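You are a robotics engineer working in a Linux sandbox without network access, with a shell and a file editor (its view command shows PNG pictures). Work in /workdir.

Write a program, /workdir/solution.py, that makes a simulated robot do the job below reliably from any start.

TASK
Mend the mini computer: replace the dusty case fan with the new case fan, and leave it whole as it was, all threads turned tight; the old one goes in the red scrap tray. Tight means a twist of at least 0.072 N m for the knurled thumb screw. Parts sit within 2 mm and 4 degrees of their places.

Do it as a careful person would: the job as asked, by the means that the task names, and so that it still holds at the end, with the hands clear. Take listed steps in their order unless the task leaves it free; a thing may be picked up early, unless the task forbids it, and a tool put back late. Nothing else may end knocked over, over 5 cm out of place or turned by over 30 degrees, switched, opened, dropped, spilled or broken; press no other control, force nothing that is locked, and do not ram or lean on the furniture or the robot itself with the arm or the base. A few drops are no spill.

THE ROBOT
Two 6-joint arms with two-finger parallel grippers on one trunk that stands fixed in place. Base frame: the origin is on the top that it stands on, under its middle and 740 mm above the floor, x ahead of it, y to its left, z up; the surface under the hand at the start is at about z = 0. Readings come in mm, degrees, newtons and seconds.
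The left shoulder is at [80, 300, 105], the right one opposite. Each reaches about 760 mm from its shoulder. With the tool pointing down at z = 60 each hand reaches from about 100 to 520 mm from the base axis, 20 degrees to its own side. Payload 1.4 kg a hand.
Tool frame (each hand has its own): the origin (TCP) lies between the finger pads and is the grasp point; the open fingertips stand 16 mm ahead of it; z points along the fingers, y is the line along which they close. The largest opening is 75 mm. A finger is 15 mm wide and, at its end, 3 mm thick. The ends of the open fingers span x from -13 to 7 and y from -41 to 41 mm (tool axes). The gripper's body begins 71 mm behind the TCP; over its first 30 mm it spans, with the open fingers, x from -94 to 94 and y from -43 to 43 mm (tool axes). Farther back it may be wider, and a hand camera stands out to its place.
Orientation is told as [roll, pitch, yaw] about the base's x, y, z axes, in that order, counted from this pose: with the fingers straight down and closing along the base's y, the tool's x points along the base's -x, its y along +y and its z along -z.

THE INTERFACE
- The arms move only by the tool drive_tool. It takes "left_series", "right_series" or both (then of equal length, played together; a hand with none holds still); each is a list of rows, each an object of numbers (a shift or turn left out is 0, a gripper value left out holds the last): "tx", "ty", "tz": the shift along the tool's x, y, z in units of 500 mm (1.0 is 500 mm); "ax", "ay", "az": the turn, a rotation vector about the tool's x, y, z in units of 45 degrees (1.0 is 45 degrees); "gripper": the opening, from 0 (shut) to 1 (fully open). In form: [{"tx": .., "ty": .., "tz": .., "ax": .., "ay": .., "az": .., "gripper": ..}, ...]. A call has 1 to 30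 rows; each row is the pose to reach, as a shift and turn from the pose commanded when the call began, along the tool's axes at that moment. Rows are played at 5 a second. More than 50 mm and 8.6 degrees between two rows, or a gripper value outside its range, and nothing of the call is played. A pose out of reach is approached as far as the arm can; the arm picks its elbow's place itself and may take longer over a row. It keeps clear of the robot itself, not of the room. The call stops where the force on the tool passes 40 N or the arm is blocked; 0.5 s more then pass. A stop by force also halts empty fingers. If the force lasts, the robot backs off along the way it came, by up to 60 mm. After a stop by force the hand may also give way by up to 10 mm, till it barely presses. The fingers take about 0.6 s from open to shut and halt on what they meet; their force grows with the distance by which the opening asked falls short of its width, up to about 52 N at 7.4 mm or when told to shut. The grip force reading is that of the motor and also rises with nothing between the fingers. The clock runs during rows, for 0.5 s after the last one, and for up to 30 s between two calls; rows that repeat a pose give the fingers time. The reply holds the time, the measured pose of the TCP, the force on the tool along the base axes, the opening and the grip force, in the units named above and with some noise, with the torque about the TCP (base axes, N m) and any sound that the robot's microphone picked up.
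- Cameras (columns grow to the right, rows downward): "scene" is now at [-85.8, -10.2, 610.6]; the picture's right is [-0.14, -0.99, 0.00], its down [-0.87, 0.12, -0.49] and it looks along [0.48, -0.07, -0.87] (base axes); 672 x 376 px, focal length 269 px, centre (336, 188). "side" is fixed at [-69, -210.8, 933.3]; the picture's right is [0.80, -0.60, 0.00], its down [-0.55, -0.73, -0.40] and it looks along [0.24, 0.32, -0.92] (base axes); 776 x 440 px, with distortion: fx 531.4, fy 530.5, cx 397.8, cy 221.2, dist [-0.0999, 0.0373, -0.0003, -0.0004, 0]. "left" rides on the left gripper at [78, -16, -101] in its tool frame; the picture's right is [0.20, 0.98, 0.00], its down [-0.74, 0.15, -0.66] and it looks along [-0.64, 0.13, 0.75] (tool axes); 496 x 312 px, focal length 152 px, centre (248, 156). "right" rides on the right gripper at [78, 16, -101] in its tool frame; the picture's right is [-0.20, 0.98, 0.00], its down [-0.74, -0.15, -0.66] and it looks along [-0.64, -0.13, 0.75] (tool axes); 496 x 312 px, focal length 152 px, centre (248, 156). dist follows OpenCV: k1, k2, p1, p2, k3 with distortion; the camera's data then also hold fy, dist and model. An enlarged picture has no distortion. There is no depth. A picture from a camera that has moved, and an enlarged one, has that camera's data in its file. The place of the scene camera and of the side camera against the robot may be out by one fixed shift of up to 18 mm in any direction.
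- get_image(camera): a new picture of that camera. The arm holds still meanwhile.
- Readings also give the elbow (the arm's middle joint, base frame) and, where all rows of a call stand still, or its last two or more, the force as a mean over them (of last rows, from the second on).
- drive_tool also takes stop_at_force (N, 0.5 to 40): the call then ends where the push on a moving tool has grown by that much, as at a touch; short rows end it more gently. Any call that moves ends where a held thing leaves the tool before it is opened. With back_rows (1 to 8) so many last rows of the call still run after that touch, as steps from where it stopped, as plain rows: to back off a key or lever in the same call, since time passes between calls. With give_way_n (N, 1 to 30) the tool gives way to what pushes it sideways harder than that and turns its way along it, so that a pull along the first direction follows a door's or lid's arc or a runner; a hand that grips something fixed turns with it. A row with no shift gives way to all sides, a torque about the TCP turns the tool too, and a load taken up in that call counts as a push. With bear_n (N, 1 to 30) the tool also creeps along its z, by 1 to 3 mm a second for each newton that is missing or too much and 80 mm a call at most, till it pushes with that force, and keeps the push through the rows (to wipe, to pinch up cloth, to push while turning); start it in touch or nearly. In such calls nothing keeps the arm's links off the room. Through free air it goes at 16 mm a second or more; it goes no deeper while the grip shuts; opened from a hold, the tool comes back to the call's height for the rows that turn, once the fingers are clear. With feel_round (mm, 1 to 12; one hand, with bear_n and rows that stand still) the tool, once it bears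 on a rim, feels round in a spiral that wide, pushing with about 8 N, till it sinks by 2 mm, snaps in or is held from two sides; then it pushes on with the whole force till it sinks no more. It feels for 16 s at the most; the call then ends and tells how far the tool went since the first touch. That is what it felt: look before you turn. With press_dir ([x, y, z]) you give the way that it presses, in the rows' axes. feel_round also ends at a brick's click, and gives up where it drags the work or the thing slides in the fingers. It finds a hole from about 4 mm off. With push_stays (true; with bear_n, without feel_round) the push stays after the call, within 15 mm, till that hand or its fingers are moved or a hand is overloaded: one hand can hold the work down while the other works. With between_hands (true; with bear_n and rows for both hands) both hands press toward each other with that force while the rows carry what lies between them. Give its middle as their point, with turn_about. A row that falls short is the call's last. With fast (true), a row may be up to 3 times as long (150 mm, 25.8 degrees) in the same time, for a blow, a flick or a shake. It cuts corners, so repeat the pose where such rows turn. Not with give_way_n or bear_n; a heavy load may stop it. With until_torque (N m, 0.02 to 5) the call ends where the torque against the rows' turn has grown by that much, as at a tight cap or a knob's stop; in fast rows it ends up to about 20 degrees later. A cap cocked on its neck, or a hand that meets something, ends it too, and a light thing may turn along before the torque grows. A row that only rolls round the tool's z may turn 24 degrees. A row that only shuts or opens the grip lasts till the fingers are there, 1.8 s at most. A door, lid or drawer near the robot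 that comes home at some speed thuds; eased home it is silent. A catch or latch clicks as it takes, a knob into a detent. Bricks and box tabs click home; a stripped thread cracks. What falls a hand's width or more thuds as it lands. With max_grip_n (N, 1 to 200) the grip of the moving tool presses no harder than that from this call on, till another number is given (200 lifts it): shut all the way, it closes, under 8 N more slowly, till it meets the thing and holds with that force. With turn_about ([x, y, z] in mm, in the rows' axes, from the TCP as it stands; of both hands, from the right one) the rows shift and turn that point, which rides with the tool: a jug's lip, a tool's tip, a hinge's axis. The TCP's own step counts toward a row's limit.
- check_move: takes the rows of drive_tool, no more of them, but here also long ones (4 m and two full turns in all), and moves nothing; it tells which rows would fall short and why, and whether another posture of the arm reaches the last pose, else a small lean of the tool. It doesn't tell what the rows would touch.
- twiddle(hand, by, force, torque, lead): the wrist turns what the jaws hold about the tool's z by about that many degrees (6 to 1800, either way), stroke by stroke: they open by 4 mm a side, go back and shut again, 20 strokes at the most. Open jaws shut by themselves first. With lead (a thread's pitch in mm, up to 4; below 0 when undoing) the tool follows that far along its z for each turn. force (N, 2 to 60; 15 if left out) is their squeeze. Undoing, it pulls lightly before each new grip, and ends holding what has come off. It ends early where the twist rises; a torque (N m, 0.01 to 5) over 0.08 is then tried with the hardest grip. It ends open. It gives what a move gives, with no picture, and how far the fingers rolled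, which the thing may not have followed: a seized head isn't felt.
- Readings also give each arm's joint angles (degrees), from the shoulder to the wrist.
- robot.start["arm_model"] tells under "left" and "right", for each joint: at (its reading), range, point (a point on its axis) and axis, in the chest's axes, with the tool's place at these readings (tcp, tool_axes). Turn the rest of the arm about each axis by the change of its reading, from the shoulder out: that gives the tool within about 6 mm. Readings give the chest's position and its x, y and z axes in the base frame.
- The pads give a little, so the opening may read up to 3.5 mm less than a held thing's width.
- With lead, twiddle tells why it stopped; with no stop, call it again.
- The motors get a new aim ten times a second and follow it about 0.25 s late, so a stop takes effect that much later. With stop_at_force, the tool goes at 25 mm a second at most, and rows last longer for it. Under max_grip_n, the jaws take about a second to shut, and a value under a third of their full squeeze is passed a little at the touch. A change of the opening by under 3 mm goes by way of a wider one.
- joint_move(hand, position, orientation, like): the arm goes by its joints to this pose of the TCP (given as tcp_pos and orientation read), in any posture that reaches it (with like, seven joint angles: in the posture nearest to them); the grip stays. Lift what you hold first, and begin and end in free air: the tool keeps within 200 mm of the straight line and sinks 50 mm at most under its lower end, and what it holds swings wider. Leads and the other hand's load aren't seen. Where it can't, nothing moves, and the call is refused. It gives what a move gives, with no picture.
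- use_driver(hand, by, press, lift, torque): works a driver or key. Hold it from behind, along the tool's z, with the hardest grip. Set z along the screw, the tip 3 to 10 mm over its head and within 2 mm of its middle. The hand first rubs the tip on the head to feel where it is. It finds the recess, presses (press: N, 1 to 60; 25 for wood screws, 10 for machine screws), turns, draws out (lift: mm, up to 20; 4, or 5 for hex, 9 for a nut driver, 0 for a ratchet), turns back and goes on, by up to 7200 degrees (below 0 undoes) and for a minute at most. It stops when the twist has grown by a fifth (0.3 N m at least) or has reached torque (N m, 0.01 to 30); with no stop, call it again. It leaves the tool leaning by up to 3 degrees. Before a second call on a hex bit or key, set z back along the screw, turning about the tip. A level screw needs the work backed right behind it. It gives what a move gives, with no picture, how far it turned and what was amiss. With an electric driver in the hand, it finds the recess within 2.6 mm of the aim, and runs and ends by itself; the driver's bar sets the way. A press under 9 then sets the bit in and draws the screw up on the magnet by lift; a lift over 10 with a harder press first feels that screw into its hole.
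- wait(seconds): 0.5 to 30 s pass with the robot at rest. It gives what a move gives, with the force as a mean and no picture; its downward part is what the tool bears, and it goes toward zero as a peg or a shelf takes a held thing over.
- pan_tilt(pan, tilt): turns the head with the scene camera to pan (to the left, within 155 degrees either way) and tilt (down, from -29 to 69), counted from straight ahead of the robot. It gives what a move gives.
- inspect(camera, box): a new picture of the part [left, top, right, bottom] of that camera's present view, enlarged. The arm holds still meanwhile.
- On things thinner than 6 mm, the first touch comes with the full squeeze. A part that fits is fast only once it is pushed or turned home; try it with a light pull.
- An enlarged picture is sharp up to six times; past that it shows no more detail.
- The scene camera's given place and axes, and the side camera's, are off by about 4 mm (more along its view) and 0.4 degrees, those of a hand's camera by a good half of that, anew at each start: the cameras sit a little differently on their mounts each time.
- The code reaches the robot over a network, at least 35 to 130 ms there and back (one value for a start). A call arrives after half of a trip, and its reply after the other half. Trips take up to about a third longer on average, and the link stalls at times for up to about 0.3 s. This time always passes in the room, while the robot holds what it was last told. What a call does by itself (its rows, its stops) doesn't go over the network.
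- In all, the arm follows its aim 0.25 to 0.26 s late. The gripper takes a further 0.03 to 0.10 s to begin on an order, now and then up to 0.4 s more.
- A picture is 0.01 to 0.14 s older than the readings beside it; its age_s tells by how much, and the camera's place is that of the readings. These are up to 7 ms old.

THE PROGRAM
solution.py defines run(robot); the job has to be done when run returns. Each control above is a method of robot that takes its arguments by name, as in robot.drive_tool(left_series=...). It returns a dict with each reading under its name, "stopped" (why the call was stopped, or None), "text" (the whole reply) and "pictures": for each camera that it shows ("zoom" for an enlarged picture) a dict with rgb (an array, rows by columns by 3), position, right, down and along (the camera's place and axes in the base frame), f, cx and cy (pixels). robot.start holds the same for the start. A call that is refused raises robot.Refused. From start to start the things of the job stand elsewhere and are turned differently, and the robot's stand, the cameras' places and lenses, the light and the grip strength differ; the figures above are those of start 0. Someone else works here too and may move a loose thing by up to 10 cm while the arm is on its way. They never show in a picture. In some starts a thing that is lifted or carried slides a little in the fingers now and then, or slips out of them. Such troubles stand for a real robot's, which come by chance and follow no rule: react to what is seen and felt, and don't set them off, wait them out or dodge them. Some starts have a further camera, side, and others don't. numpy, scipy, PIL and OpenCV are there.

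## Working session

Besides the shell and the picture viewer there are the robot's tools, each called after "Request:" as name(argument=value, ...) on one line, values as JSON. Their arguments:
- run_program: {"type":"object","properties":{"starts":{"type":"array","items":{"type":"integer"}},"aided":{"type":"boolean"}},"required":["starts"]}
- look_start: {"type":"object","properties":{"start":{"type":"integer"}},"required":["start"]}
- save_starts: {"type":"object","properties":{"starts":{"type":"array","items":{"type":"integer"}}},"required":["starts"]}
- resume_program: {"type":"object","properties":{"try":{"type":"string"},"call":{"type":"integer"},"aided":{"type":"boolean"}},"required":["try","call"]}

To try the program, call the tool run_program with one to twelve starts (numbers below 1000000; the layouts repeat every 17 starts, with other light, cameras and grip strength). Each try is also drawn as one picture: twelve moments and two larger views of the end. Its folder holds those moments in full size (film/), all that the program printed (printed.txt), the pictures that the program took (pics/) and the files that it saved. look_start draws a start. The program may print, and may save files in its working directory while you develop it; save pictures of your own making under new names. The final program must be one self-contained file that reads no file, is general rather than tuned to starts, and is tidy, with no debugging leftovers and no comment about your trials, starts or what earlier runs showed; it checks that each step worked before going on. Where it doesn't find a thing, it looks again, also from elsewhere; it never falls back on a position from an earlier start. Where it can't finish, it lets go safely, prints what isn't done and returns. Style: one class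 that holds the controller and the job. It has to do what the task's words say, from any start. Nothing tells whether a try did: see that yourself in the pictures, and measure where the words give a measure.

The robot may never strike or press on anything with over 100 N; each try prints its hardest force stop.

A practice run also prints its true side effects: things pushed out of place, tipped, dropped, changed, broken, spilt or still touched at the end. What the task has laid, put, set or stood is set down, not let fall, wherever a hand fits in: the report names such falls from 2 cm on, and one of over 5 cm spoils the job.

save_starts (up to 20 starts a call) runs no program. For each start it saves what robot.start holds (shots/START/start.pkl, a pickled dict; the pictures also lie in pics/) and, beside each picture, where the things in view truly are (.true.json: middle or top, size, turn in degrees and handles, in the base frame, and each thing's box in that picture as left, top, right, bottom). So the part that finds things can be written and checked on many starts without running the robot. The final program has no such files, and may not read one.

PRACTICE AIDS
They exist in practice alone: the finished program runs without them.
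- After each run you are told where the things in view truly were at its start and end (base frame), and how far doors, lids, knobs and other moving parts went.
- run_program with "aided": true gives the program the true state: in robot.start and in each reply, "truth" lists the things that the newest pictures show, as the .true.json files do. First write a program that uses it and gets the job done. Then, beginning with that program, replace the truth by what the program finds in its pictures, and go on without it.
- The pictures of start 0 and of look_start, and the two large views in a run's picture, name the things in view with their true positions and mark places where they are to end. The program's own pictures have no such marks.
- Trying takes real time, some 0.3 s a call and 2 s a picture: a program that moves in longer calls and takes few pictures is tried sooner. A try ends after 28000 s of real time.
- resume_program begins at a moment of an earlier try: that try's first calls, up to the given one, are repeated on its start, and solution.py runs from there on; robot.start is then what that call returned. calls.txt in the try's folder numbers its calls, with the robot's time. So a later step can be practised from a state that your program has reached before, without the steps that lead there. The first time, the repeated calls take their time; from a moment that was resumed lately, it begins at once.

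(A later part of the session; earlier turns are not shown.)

```bash
cd /workdir && sed -n 420,900p src/e_job.py; cat build.py; cat dev/log.py
```

```text
        top, self.top = self.top, self.case
        if self.feel(arm, raised(taken_at, item.entry + 3.5)) or self.see_held(arm) > 3 and item is top:
            self.feel(arm, taken_at)
            self.let_go(arm)
            self.top = top
            raise RuntimeError(f"the {item.name} does not come up freely")

    def let_go(self, arm):
        """Ease off, open and rise."""
        item, arm.held = arm.held, None
        for _ in range(4):
            self.drive(arm, [raised(self.tool(arm), 0.3 + np.clip(self.push(arm) - 8, 0, 12) / 6)])
            if self.push(arm) < 7:
                break
        item.pose = self.tool(arm) @ arm.in_hand
        self.open_to(arm, item.width + 9)
        self.loosen("case", 2)
        self.glide(arm, at_height(self.tool(arm), min(self.tool(arm)[2, 3] + 50, HOVER)))

    def lower(self, arm, goal):
        """Lower the held thing, level, till it rests on what is below, and let it go."""
        self.feel(arm, raised(goal, -12) @ inv(arm.in_hand))
        if (self.tool(arm) @ arm.in_hand)[2, 3] > goal[2, 3] + 9:
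            for heights in (self.heights, self.tops):
                heights[under(arm.held, 30, goal)] += 30
            raise RuntimeError(f"something is in the way under the {arm.held.name}")
        self.let_go(arm)

    def set_down(self, arm, goal):
        item = arm.held
        self.glide(arm, raised(goal, 30) @ inv(arm.in_hand))
        self.see_held(arm)
        self.lower(arm, goal)
        self.look(arm.side, item)

    def seat_of(self, item):
        return nearest(alike(item, self.case.pose @ item.seat), item.pose)

    def misfit(self, item):
        """How far the item's corners are beside its seat, and how far above or below it."""
        corners = footprint(item, 0)
        offsets = apply(inv(self.seat_of(item)) @ item.pose, corners) - corners
        return norm(offsets[:, :2], axis=1).max(), abs(offsets[:, 2]).max()

    def seated(self, item, high=3.2):
        aside, above = self.misfit(item)
        return aside < 2.5 and above < high

    def over_seat(self, arm, height):
        return raised(self.seat_of(arm.held), height) @ inv(arm.in_hand)

    def see_both(self, arm):
        """Measure the held thing and the case, which the lid would hide."""
        self.see_held(arm)
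        if arm.held is not self.lid:
            self.look(arm.side, self.case)

    def push_home(self, arm, shift):
        """Lower the held thing the last way into its seat; tells whether it got there."""
        self.feel(arm, self.over_seat(arm, -3) @ shift)
        self.loosen("case", 1)
        self.see_both(arm)
        return self.seated(arm.held, 2 + arm.held.entry / 5)

    def insert(self, arm):
        """Line the held thing up just above its pins and lower it; where it catches, lift it and try a little aside."""
        item = arm.held
        self.see_both(arm)
        self.glide(arm, self.over_seat(arm, item.entry + 8))
        for aside in ((0, 0), (0.8, 0), (-0.8, 0), (0, 0.7), (0, -0.7), (1.4, 0), (-1.4, 0)):
            shift = frame((*aside, 0))
            for tolerance in np.arange(0.5, 1.2, 0.07):
                self.see_both(arm)
                goal = self.over_seat(arm, item.entry + 3) @ shift
                if norm(gap(self.tool(arm), goal) * (1, 1, 0.2, 0.3, 0.3, 1)) < tolerance:
                    break
                self.glide(arm, goal)
            if self.push_home(arm, shift):
                return self.let_go(arm)
            self.feel(arm, self.over_seat(arm, item.entry + 3))
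        raise RuntimeError(f"the {item.name} does not go into its seat")

    def hanging_screw(self, arm):
        """Where the thumb screw should be that rides in the held lid."""
        return self.tool(arm) @ arm.in_hand @ inv(self.lid.seat) @ raised(self.screw.seat, LOOSE)

    def offset(self, camera, item, pose, hulls=()):
        """How far beside this pose a camera sees a thing at the screw's corner; not a number if it doesn't see it."""
        view = behind(self.view(camera, hull_of(self.screw, raised(self.case.pose @ self.screw.seat, 8), 25)), hulls)
        fit = find(view, item, pose, 8, 0, 0.01, 0.01)
        return gap(pose, fit.pose)[:3] * (1 if fit.share > 0.45 else np.nan)

    def steer_screw(self, arm, aside):
        """Lower the lid bit by bit with the screw over its hole; tells whether the screw went in or was pushed up."""
        hanging = self.offset(arm.side, self.screw, self.hanging_screw(arm))
        for _ in range(20):
            screw = self.hanging_screw(arm)
            reckoned = gap(self.case.pose @ self.screw.seat, screw)[:3]
            x, y, z = reckoned + self.offset("scene", self.screw, screw) - aside
            pushed = self.offset(arm.side, self.screw, screw) - hanging
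            if not (norm(pushed) < 1.5 and (z > 8 or np.hypot(x, y) < 2)):
                return False
            if z < 5:
                break
            self.nudge(arm, (-0.5 * x, -0.5 * y, -1.2))
        self.case.pose[:2, 3] += (reckoned + hanging + pushed)[:2]    # the hole is where the screw stands now
        return True

    def close_lid(self, arm):
        """Put the lid on. The screw in it has to meet its hole within a millimetre, or it would topple out."""
        for _ in range(6):
            self.glide(arm, self.over_seat(arm, 55))
            self.see_held(arm)
            aside = self.offset("scene", self.case, self.case.pose, hulls=[hull_of(self.lid, self.lid.pose)])
            if np.isnan(aside).any():
                raise RuntimeError("the thumb screw's hole is not where it was")
            for height in (22, 15):
                self.glide(arm, self.over_seat(arm, height))
                self.see_held(arm)
            if self.steer_screw(arm, aside) and self.push_home(arm, frame()):
                return self.let_go(arm)
            self.feel(arm, self.over_seat(arm, 12))
        raise RuntimeError("the lid does not go on")

    def back_off(self):
        """Set down on a free place what a hand still holds, and take the hands up."""
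        for arm in self.arms.values():
            item = arm.held
            if item:
                item.pose = self.tool(arm) @ arm.in_hand
                arm.held = item if self.pinch(arm, item, 25) else None
            if arm.held:
                self.travel(arm, self.tool(arm))
                _, grip, goal = self.plan(item, [(0, arm, inv(arm.in_hand))], self.free_places(item))
                self.travel(arm, goal @ grip)
                self.lower(arm, goal)
            elif self.tool(arm)[2, 3] < HOVER - 4:
                self.open_to(arm, self.opening(arm) + 6)
                self.glide(arm, at_height(self.tool(arm), HOVER))

    # ------------------------------------------------------------ the steps

    def find_part(self, item):
        self.survey()
        if item.pose is None:
            item.pose = self.case.pose @ item.seat
        if item is not self.lid:
            self.locate(item)
        self.map_table(item)

    def move(self, item, places):
        arm, grip, goal = self.plan(item, self.holds(item), places)
        self.pick(arm, item, grip)
        self.travel(arm, goal @ inv(arm.in_hand))
        self.set_down(arm, goal)

    def set_aside(self, item):
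        self.find_part(item)
        self.move(item, self.free_places(item))

    def in_tray(self, item):
        return norm(apply(inv(self.tray.pose), item.pose[:3, 3])) < 35 and tilt_of(item.pose) < 8

    def scrap(self, item):
        self.find_part(item)
        floor = frame((0, 0, 4))
        arm, grip, goal = self.plan(item, self.holds(item), alike(item, levelled(self.tray.pose, 0) @ floor))
        self.pick(arm, item, grip)
        self.travel(arm, goal @ inv(arm.in_hand))
        self.look(arm.side, self.tray, (2, 5))
        self.set_down(arm, nearest(alike(item, self.tray.pose @ floor), goal))
        if not self.in_tray(item):
            raise RuntimeError(f"the {item.name} is not in the tray")

    def nearer_places(self, item):
        """Free places from which the item has less far to go and to turn into its seat."""
        seat = self.seat_of(item)
        rest = abs(gap(item.pose, seat)).sum() - 40
        return [place for place in self.free_places(item) if abs(gap(place, seat)).sum() < rest]

    def build_in(self, item):
        self.find_part(item)
        if not self.seated(item):
            if item is self.lid and self.covered():
                self.move(item, self.free_places(item))
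                self.find_part(item)
            try:
                arm, grip, goal = self.plan(item, self.holds(item), alike(item, self.case.pose @ item.seat))
            except RuntimeError:
                self.move(item, self.nearer_places(item) or self.free_places(item))
                raise
            if item is self.lid:    # once held, it will hide the case from the hand's camera
                self.travel(arm, goal @ grip)
                self.look(arm.side, self.case, (2, 5))
            self.pick(arm, item, grip)
            self.travel(arm, goal @ inv(arm.in_hand))
            if item is self.lid:
                self.close_lid(arm)
            else:
                self.insert(arm)
                self.look(arm.side, self.case)
            self.look(arm.side, item)
            if not self.seated(item):
                raise RuntimeError(f"the {item.name} does not sit in its place")
        if item is self.lid:
            self.top = self.lid

    def screw_rise(self):
        """How far the thumb screw stands above its tight place, by the scene camera."""
        self.survey()
        view = self.look("scene", self.lid)
        seat = self.case.pose @ self.screw.seat
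        fit = max((refine(view, seat, self.screw.looks[0], (0.01, 1, 9, 0.01, 0.01, 0.01), (6, 5, 5), raised(seat, z))
                   for z in range(0, 12, 2)), key=lambda fit: fit.hits)
        if fit.share < FAIR:
            raise RuntimeError("the thumb screw is not in its hole")
        return fit.pose[2, 3] - seat[2, 3]

    def over_screw(self, arm, rise, roll):
        """The hand's pose on the screw's head, rolled from the middle of the wrist's range."""
        hand = raised(self.case.pose @ self.screw.seat @ self.screw.grips[0], rise)
        return moved(hand, np.r_[0, 0, 0, self.case.pose[:3, 2] * (bearing(arm, hand[:3, 3])[1] + roll - yaw_of(hand))])

    def grip_screw(self, arm, rise, roll, force):
        here = self.tool(arm)
        if norm(gap(here, self.over_screw(arm, rise, 0))[:3]) > 10:
            self.open_to(arm, 30)
            self.travel(arm, self.over_screw(arm, rise, roll))
            self.look(arm.side, self.lid)
            self.glide(arm, self.over_screw(arm, rise + 15, roll))
            if self.feel(arm, self.over_screw(arm, rise, roll)):
                raise RuntimeError("the fingers do not get round the thumb screw")
        else:
            start = wrapped(yaw_of(here) - bearing(arm, here[:3, 3])[1])
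            rolls = np.linspace(start, roll, int(abs(roll - start) / 7.5) + 2)
            self.fly(arm, [self.over_screw(arm, rise, each) for each in rolls[1:]])
        self.loosen("case", 2)
        self.look(arm.side, self.lid)
        for tolerance in (1, 1, 1.2, 1.4, 1.6):
            if norm(gap(self.tool(arm), self.over_screw(arm, rise, roll))[:3] * (1, 1, 0.5)) > tolerance:
                self.fly(arm, [self.over_screw(arm, rise, roll)], heed=(0.4, 0.4, 0, 0.4, 0.4, 0.4))
        if not self.pinch(arm, self.screw, force):
            raise RuntimeError("the fingers did not get the thumb screw")

    def turn_screw(self, arm, first, last, **options):
        """Take the screw from one rise to another by half turns; each also undoes the drag of those before it.

        The hand keeps low, for a screw at the top of its thread is easily lifted out of its hole.
        """
        sense, home = np.sign(last - first), self.over_screw(arm, 0, 0)
        for rise in np.arange(first, last, sense * PITCH / 2).clip(0, THREAD):
            self.grip_screw(arm, rise, -90 * sense, 30)
            sunk = frame((0, 0, min(gap(self.over_screw(arm, rise, 0), self.tool(arm))[2], 0)))
            shift = np.r_[np.clip(0.4 * gap(self.over_screw(arm, 0, 0), home)[:2], -3, 3), 0 if sense > 0 else -1.2]
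            stroke = [frame(part * shift) @ sunk @ self.over_screw(arm, rise, (180 * part - 90) * sense)
                      for part in np.linspace(0, 1, 27)[1:]]
            stopped = self.drive(arm, stroke, 0, **options)
            self.open_to(arm, 27)
            if stopped:
                break

    def twist(self, arm, start):
        """Roll the hand on from this angle step by step; gives the mean twist that it meets toward the end."""
        twists = []
        for roll in start - 6 * np.arange(1, 9):
            self.drive(arm, [self.over_screw(arm, 0, roll)], 0)
            twists.append(self.now[arm.side + "_wrist_torque"][2])
        return np.mean(twists[3:])

    def screw_arm(self):
        return min(self.arms.values(), key=lambda arm: abs(bearing(arm, self.over_screw(arm, 0, 0)[:3, 3])[0] - 280))

    def undo_screw(self):
        """Turn the screw out by its whole thread, and on till it has been seen twice at the top of it."""
        self.survey()
        rises = [0]
        for _ in range(4):
            self.turn_screw(self.screw_arm(), np.clip(rises[-1], 0, THREAD - 1), THREAD)
            rises.append(self.screw_rise())
            if min(rises[-2:]) > THREAD - 0.8:
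                return
        raise RuntimeError("the thumb screw does not come up")

    def take_off_lid(self):
        if self.tried and self.top is self.lid:    # the screw may still hold it
            self.undo_screw()
        self.set_aside(self.lid)

    def tighten_screw(self):
        """Run the screw down, turn on till the fingers slip, and weigh that twist against the empty hand's."""
        rise = max(self.screw_rise(), 0)
        arm = self.screw_arm()
        self.turn_screw(arm, rise, -1.5, until_torque=0.12)
        for force in (30, 40, 50):
            self.grip_screw(arm, 0, 48, force)
            twist = self.twist(arm, 48)
            self.open_to(arm, 27)
            twist -= self.twist(arm, 0)
            if twist > TIGHT:
                break
        else:
            raise RuntimeError("the thumb screw is not tight yet")
        if self.screw_rise() > 1.6:
            self.undo_screw()
            raise RuntimeError("the thumb screw jammed before it was down")
        print(f"The thumb screw bears {twist:.2f} N m.")

    def finish(self):
        self.survey()
        self.locate(self.old_fan)
        if not self.in_tray(self.old_fan):
            self.scrap(self.old_fan)
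            self.clear_view()

    def persist(self, step, *items):
        """Try a step till it has worked, each time with empty hands; tells whether it did."""
        self.tried = []
        for _ in range(8):
            try:
                self.back_off()
                step(*items)
                return True
            except (RuntimeError, self.robot.Refused) as trouble:
                print(f"Trouble: {trouble}.")
        return False

    def give_up(self):
        """Where no free place was to be had, put what is held on whatever lies under it."""
        for arm in self.arms.values():
            if arm.held:
                self.feel(arm, at_height(self.tool(arm), 10))
                self.let_go(arm)

    def get_ready(self):
        for arm in self.arms.values():
            self.wake(arm)
        self.survey()
        self.locate(self.new_fan)
        for arm in self.arms.values():
            self.calibrate(arm)

    def steps(self):
        return [("find the things", self.get_ready),
                ("undo the thumb screw", self.undo_screw),
                ("take off the lid", self.take_off_lid),
                *((f"take out the {item.name}", self.set_aside, item) for item in (self.bridge, self.duct)),
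                ("put the dusty fan in the scrap tray", self.scrap, self.old_fan),
                *((f"fit the {item.name}", self.build_in, item) for item in (self.new_fan, self.duct, self.bridge, self.lid)),
                ("tighten the thumb screw", self.tighten_screw),
                ("look the work over", self.finish)]

    def run(self):
        steps = self.steps()
        while steps and self.persist(*steps[0][1:]):
            steps.pop(0)
        if steps and not self.persist(self.clear_view):
            self.give_up()
        print("Not done: " + "; ".join(step[0] for step in steps) + "." if steps else "Done.")


def run(robot):
    FanSwap(robot).run()
import sys,glob,base64,pickle,zlib
from types import SimpleNamespace
# build.py final | dev [last] | resume run step [last]
src=''.join(open(f).read() for f in sorted(glob.glob('/workdir/src/[a-z]_*.py'))); a=sys.argv[1:]
if a[0]!='final':
    res=None; last=None
    if a[0]=='dev' and len(a)>1: last=int(a[1])
    if a[0]=='resume':
        b=open(f'/workdir/runs/{a[1]}/state{a[2]}.bin','rb').read(); res=(int(a[2]),base64.b64encode(b).decode()); print('call',pickle.loads(zlib.decompress(b))['calls'])
        if len(a)>3: last=int(a[3])
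    src+=open('/workdir/dev/log.py').read()+f'RESUME={res!r}\nLAST={last!r}\n'
open('/workdir/solution.py','w').write(src); compile(src,'s','exec')


# ================= development wrapper (not part of the final program)
import pickle, time, os, base64, zlib, traceback
np.set_printoptions(precision=2, suppress=True, linewidth=220)
LOG = open('log.txt', 'w')
D = SimpleNamespace(calls=0, pics=0, clock=0, truth=None, depth=0, views=[], others={}, step=0, lost=0)
def log(*a): print(f'{D.calls:4d} {D.clock:6.0f}', ' ' * D.depth, *a, file=LOG, flush=True)
def ps(T): return f'({T[0,3]:.1f},{T[1,3]:.1f},{T[2,3]:.1f} y{yaw_of(T):.1f} t{tilt_of(T):.1f})'
def short(a):
    if isinstance(a, np.ndarray) and a.shape == (4, 4): return ps(a)
    if isinstance(a, SimpleNamespace): return getattr(a, 'name', None) or getattr(a, 'side', None) or getattr(a, 'camera', '?')
    if isinstance(a, (list, tuple)): return '[' + ','.join(short(x) for x in a) + ']' if len(a) < 6 else f'[{len(a)}]'
    if isinstance(a, float): return f'{a:.2f}'
    return str(a)
KEYS = ('case fan', 'computer', 'thumb', 'duct', 'bridge', 'tray')
def truth():
    if D.truth: log('TRUTH', '; '.join(f"{t['name'].replace('case fan', '').split()[-1][:5]}{[int(c) for c in t['centre']]}y{t['yaw']:.0f}" + (f"t{t['tilt']}" if t['tilt'] else '') for t in D.truth if 'centre' in t and any(k in t['name'] for k in KEYS)))
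class Spy:
    def __init__(s, r): s.r = r; s.start = r.start; s.Refused = r.Refused
    def __getattr__(s, n):
        def f(**k):
            r = getattr(s.r, n)(**k)
            if n != 'check_move' or COUNT_CHECKS: D.calls += 1
            D.clock = r.get('clock', D.clock); D.truth = r.pop('truth', D.truth)
            for t in D.truth or []:
                if 'centre' in t and not any(k in t['name'] for k in KEYS + ('silver', 'nickel')):
                    key = t['name'], t['name'] == 'leaflet' and round(t['centre'][1] / 700)
                    was = D.others.setdefault(key, t['centre'])
                    if norm(np.subtract(was, t['centre'])) > 1.5: log('MOVED', t['name'], was, t['centre']); D.others[key] = t['centre']
            if n == 'check_move' and 'short' in r['text']: log('check', r['text'][:170])
            if n == 'drive_tool':
                h = 'left' if 'left_series' in k else 'right'
                ex = [l for l in r['text'].split('\n') if not l.startswith(('left_', 'right_', 'left joints allow', 'right joints allow', 'chest', 'head', 'clock'))]
                log('.', h[0], len(k[h + '_series']), {a: b for a, b in k.items() if 'series' not in a} or '', r[h + '_tcp_pos'], 'F', r[h + '_force'], 'Tz', r[h + '_wrist_torque'][2], 'o', r[h + '_opening'], ('!! ' + ' '.join(ex)) if ex else '')
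            return r
        return f
COUNT_CHECKS = True
_find = find
def find(view, item, guess, *a):
    t = time.process_time(); fit = _find(view, item, guess, *a)
    log('fit', view.n, view.camera, item.name, f'r{a[0]:.0f} share {fit.share:.2f} hits {fit.hits:.0f}/{len(fit.edges)}', ps(fit.pose), 'd', gap(guess, fit.pose).round(1), f'{time.process_time()-t:.1f}s')
    D.views.append((view.n, view.pose.copy(), view.f, view.centre, np.packbits(view.hidden), item.name, guess, a, fit.pose.copy(), fit.edges.astype(np.float32)))
    return fit
class Dev(FanSwap):
    def view(s, *a):
        v = FanSwap.view(s, *a); v.n = D.calls; cv2.imwrite(f'v{v.n:04d}.png', v.rgb[..., ::-1]); return v
    def learn(s, view, fit):
        FanSwap.learn(s, view, fit); log('learn', s.state[SLOTS[view.camera]], s.state[18:])
def traced(n):
    g = getattr(FanSwap, n)
    def f(s, *a, **k):
        if n in ENTER: log(n.upper(), *map(short, a), k or '')
        D.depth += 1
        try: r = g(s, *a, **k)
        except Exception as e:
            if not getattr(e, 'told', 0): log('RAISED', n, repr(e)); e.told = 1; truth()
            if n == 'search':
                D.lost += 1
                if D.lost >= 2: raise KeyboardInterrupt
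            raise
        finally: D.depth -= 1
        if r is not None and n != 'feel': log(n, '->', short(r))
        if n in ('glide', 'feel'): log(n, 'HELD' if r else 'miss', gap(a[1], s.tool(a[0])).round(1))
        if n in ('grip_screw', 'twist', 'insert', 'screw_rise', 'set_aside', 'scrap', 'build_in', 'pick', 'steer_screw', 'close_lid'): truth()
        if n == 'wake': log('mount', a[0].mount[:3, 3])
        return r
    setattr(Dev, n, f)
ENTER = 'wake calibrate search pick let_go set_down lower insert close_lid nudge set_aside scrap build_in grip_screw turn_screw undo_screw tighten_screw survey'.split()
for n in ENTER + 'plan misfit screw_rise glide feel steer_screw twist'.split():
    if hasattr(FanSwap, n): traced(n)
def dump(job):
    d = {k: v for k, v in vars(job).items() if k not in ('robot', 'lenses', 'now', 'steps', 'persist', 'tried', 'tops') and not hasattr(v, 'looks')}
    d['poses'] = {k: v.pose for k, v in vars(job).items() if hasattr(v, 'looks') and k not in ('top', 'robot')}; d['topname'] = job.top.name
    d['lens'] = {k: (v.pose, v.f, v.centre, v.hidden.shape) for k, v in job.lenses.items()}; d['calls'] = D.calls
    return zlib.compress(pickle.dumps(d))
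def run(robot):
    if RESUME: robot.start = {**robot.start, 'pictures': {k: dict(rgb=np.zeros((9, 9, 3), np.uint8), position=(0, 0, 0), right=(1, 0, 0), down=(0, 1, 0), along=(0, 0, 1), f=1, cx=1, cy=1) for k in ('left', 'right', 'scene')}}
    job = Dev(Spy(robot)); first = 0
    if RESUME:
        first = RESUME[0]; d = pickle.loads(zlib.decompress(base64.b64decode(RESUME[1])))
        for k, p in d.pop('poses').items(): getattr(job, k).pose = p
        job.top = job.lid if d.pop('topname') == 'lid' else job.case; D.calls = d.pop('calls')
        job.lenses = {k: SimpleNamespace(pose=p, f=f, centre=c, hidden=np.zeros(s, np.uint8)) for k, (p, f, c, s) in d.pop('lens').items()}
        vars(job).update(d)
    steps = job.steps(); persist = job.persist; count = [first]
    job.steps = lambda: steps[first:LAST]
    def marked(*a):
        D.step = count[0]; D.lost = 0; log('STEP', count[0], steps[count[0]][0]); open(f'state{count[0]}.bin', 'wb').write(dump(job)); count[0] += 1; return persist(*a)
    job.persist = marked
    try: job.run()
    except KeyboardInterrupt: print('dev: gave up')
    except Exception: log(traceback.format_exc()); raise
    finally: log('END'); truth(); open('views.bin', 'wb').write(zlib.compress(pickle.dumps(D.views)))
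```

```bash
cd /workdir && cat tsearch.py | head -50; cat lib.py; cat L; ls runs | tail -30; for d in runs/036*/; do echo $d; grep -c "r110" $d/log.txt; done 2>/dev/null | head -40
```

```text
import sys,time
src=open('/workdir/smoke.py').read().split('from types import')[0]
for s in sys.argv[1:]:
    sys.argv[1]=s; g={}; exec(src,g); G=g['G']; j=G['Dev'](G['Spy'](g['R']())); j.clear_view=lambda:None; j.outlooks=lambda:iter([j.view('scene')]); t=time.time(); out=[]
    for it in (j.lid,j.tray,j.new_fan):
        try: j.locate(it); out.append(G['ps'](it.pose))
        except RuntimeError as e: out.append(str(e)); j.case.pose=G['frame']((265,30,0)) if j.case.pose is None else j.case.pose
    print(s,out,round(time.time()-t),flush=True)
import pickle,glob,json,sys,os
for f in ('a_geom','b_models','c_vis','d_arm'):
    if os.path.exists(f'/workdir/src/{f}.py'): exec(open(f'/workdir/src/{f}.py').read())
np.set_printoptions(precision=2,suppress=True,linewidth=200)
def read_pose(st,h):
    r,p,y=st[h+'_orientation']; return frame(st[h+'_tcp_pos'],axes=rotation((0,0,y))@rotation((0,p,0))@rotation((r,0,0)))@DOWN
def loadrec(run):
    rec=pickle.load(open(f'/workdir/runs/{run}/rec.pkl','rb')); st={}; P={}
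    for n,k,r in rec:
        st.update(r)
        if k.get('tag'): P[k['tag']]=(list(r['pictures'].values())[0],dict(st))
    return P
def draw(v,items,k=1,gain=1):
    im=cv2.resize(np.clip(v.rgb[...,::-1]*float(gain),0,255).astype(np.uint8),None,fx=k,fy=k,interpolation=cv2.INTER_CUBIC)
    for T,E,col in items:
        px=project(v,apply(T,facing(v,T,E)[:,:3]))
        for u in (px[in_sight(v,px)]+.5)*k-.5: cv2.circle(im,(int(round(u[0]*8)),int(round(u[1]*8))),5,col,-1,cv2.LINE_AA,3)
    return im
def ortho(v,T,z,box,k,grid=10,gain=1):
    x=np.arange(box[1],box[0],-1/k); y=np.arange(box[3],box[2],-1/k)
    X,Y=np.meshgrid(x,y,indexing='ij'); uv=project(v,apply(T,np.dstack([X,Y,X*0+z]))).astype(np.float32)
    im=np.clip(cv2.remap(v.rgb,uv,None,cv2.INTER_CUBIC)[...,::-1]*float(gain),0,255).astype(np.uint8).copy()
    if grid:
      for a in range(-200,200,grid):
        for b in range(-200,200,grid): cv2.circle(im,(int((box[3]-b)*k),int((box[1]-a)*k)),2 if a==b==0 else 1,(255,0,255),-1)
    return im
def grid(ims,cols,out='/workdir/pics/m.png'):
    h=max(i.shape[0] for i in ims); w=max(i.shape[1] for i in ims); g=np.zeros(((len(ims)+cols-1)//cols*h,cols*w,3),np.uint8)
    for k,i in enumerate(ims): g[k//cols*h:k//cols*h+i.shape[0],k%cols*w:k%cols*w+i.shape[1]]=i
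    cv2.imwrite(out,g)
import zlib
def loadviews(run):
    d=f'/workdir/runs/{run}'; d=d if os.path.isdir(d) else sorted(glob.glob(d+'*'))[0]; out=[]
    for n,pose,f,c,h,name,guess,args,fp,E in pickle.loads(zlib.decompress(open(d+'/views.bin','rb').read())):
        out.append(SimpleNamespace(n=n,pose=pose,f=f,c=c,h=h,name=name,guess=guess,args=args,fit=fp,edges=E.astype(float),d=d))
    return out
def getview(r):
    rgb=cv2.imread(f'{r.d}/v{r.n:04d}.png')[...,::-1]; v=make_view(dict(rgb=rgb,f=r.f,cx=r.c[0]+.5,cy=r.c[1]+.5),r.pose)
    v.hidden=np.unpackbits(r.h)[:v.hidden.size].reshape(v.hidden.shape); return v
def models(): return {t.name:t for t in (make_lid(),make_case(),make_bridge(),make_duct(),make_new_fan(),make_old_fan(),make_tray(),make_screw())}
def drawfit(v,P,E,k=1,gain=1):
    im=draw(v,[],k,gain); pl,px,ac,st=match_edges(v,P,E,2)
    if len(pl):
        q=project(v,apply(P,pl)); ok=st*np.exp(-.5*((q-px)*ac).sum(1)**2)
        for u,o in zip((q+.5)*k-.5,ok): cv2.circle(im,(int(u[0]*8),int(u[1]*8)),6 if o>.6 else 10,(0,255,255) if o>.6 else (255,0,255),-1,cv2.LINE_AA,3)
    return im
#!/bin/bash
# L run-glob [from to] : condensed log; V=1 keeps moves
d=/workdir/runs/$1; [ -d $d ] || d=$(ls -d /workdir/runs/$1* | tail -1)
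awk -v a=${2:-0} -v b=${3:-99999} '($1+0>=a && $1+0<=b) || $1 !~ /^[0-9]+$/' $d/log.txt | if [ -z "$V" ]; then awk '$3!="." || /!!/'; else cat; fi | sed -E 's/ +/ /g; s/\[ /[/g; s/ \]/]/g; s/, /,/g' | cut -c1-${W:-210}
032_start26
032_start27
032_start28
032_start33
033_start24
034_start12
034_start19
034_start21
034_start23
034_start24
034_start25
034_start26
034_start28
034_start29
034_start30
034_start31
034_start32
035_start23
036_start34
036_start35
036_start36
036_start37
036_start38
036_start39
036_start40
036_start41
036_start42
036_start43
036_start48
036_start49
runs/036_start34/
31
runs/036_start35/
906
runs/036_start36/
438
runs/036_start37/
31
runs/036_start38/
25
runs/036_start39/
64
runs/036_start40/
976
runs/036_start41/
589
runs/036_start42/
187
runs/036_start43/
24
runs/036_start48/
136
runs/036_start49/
22
```

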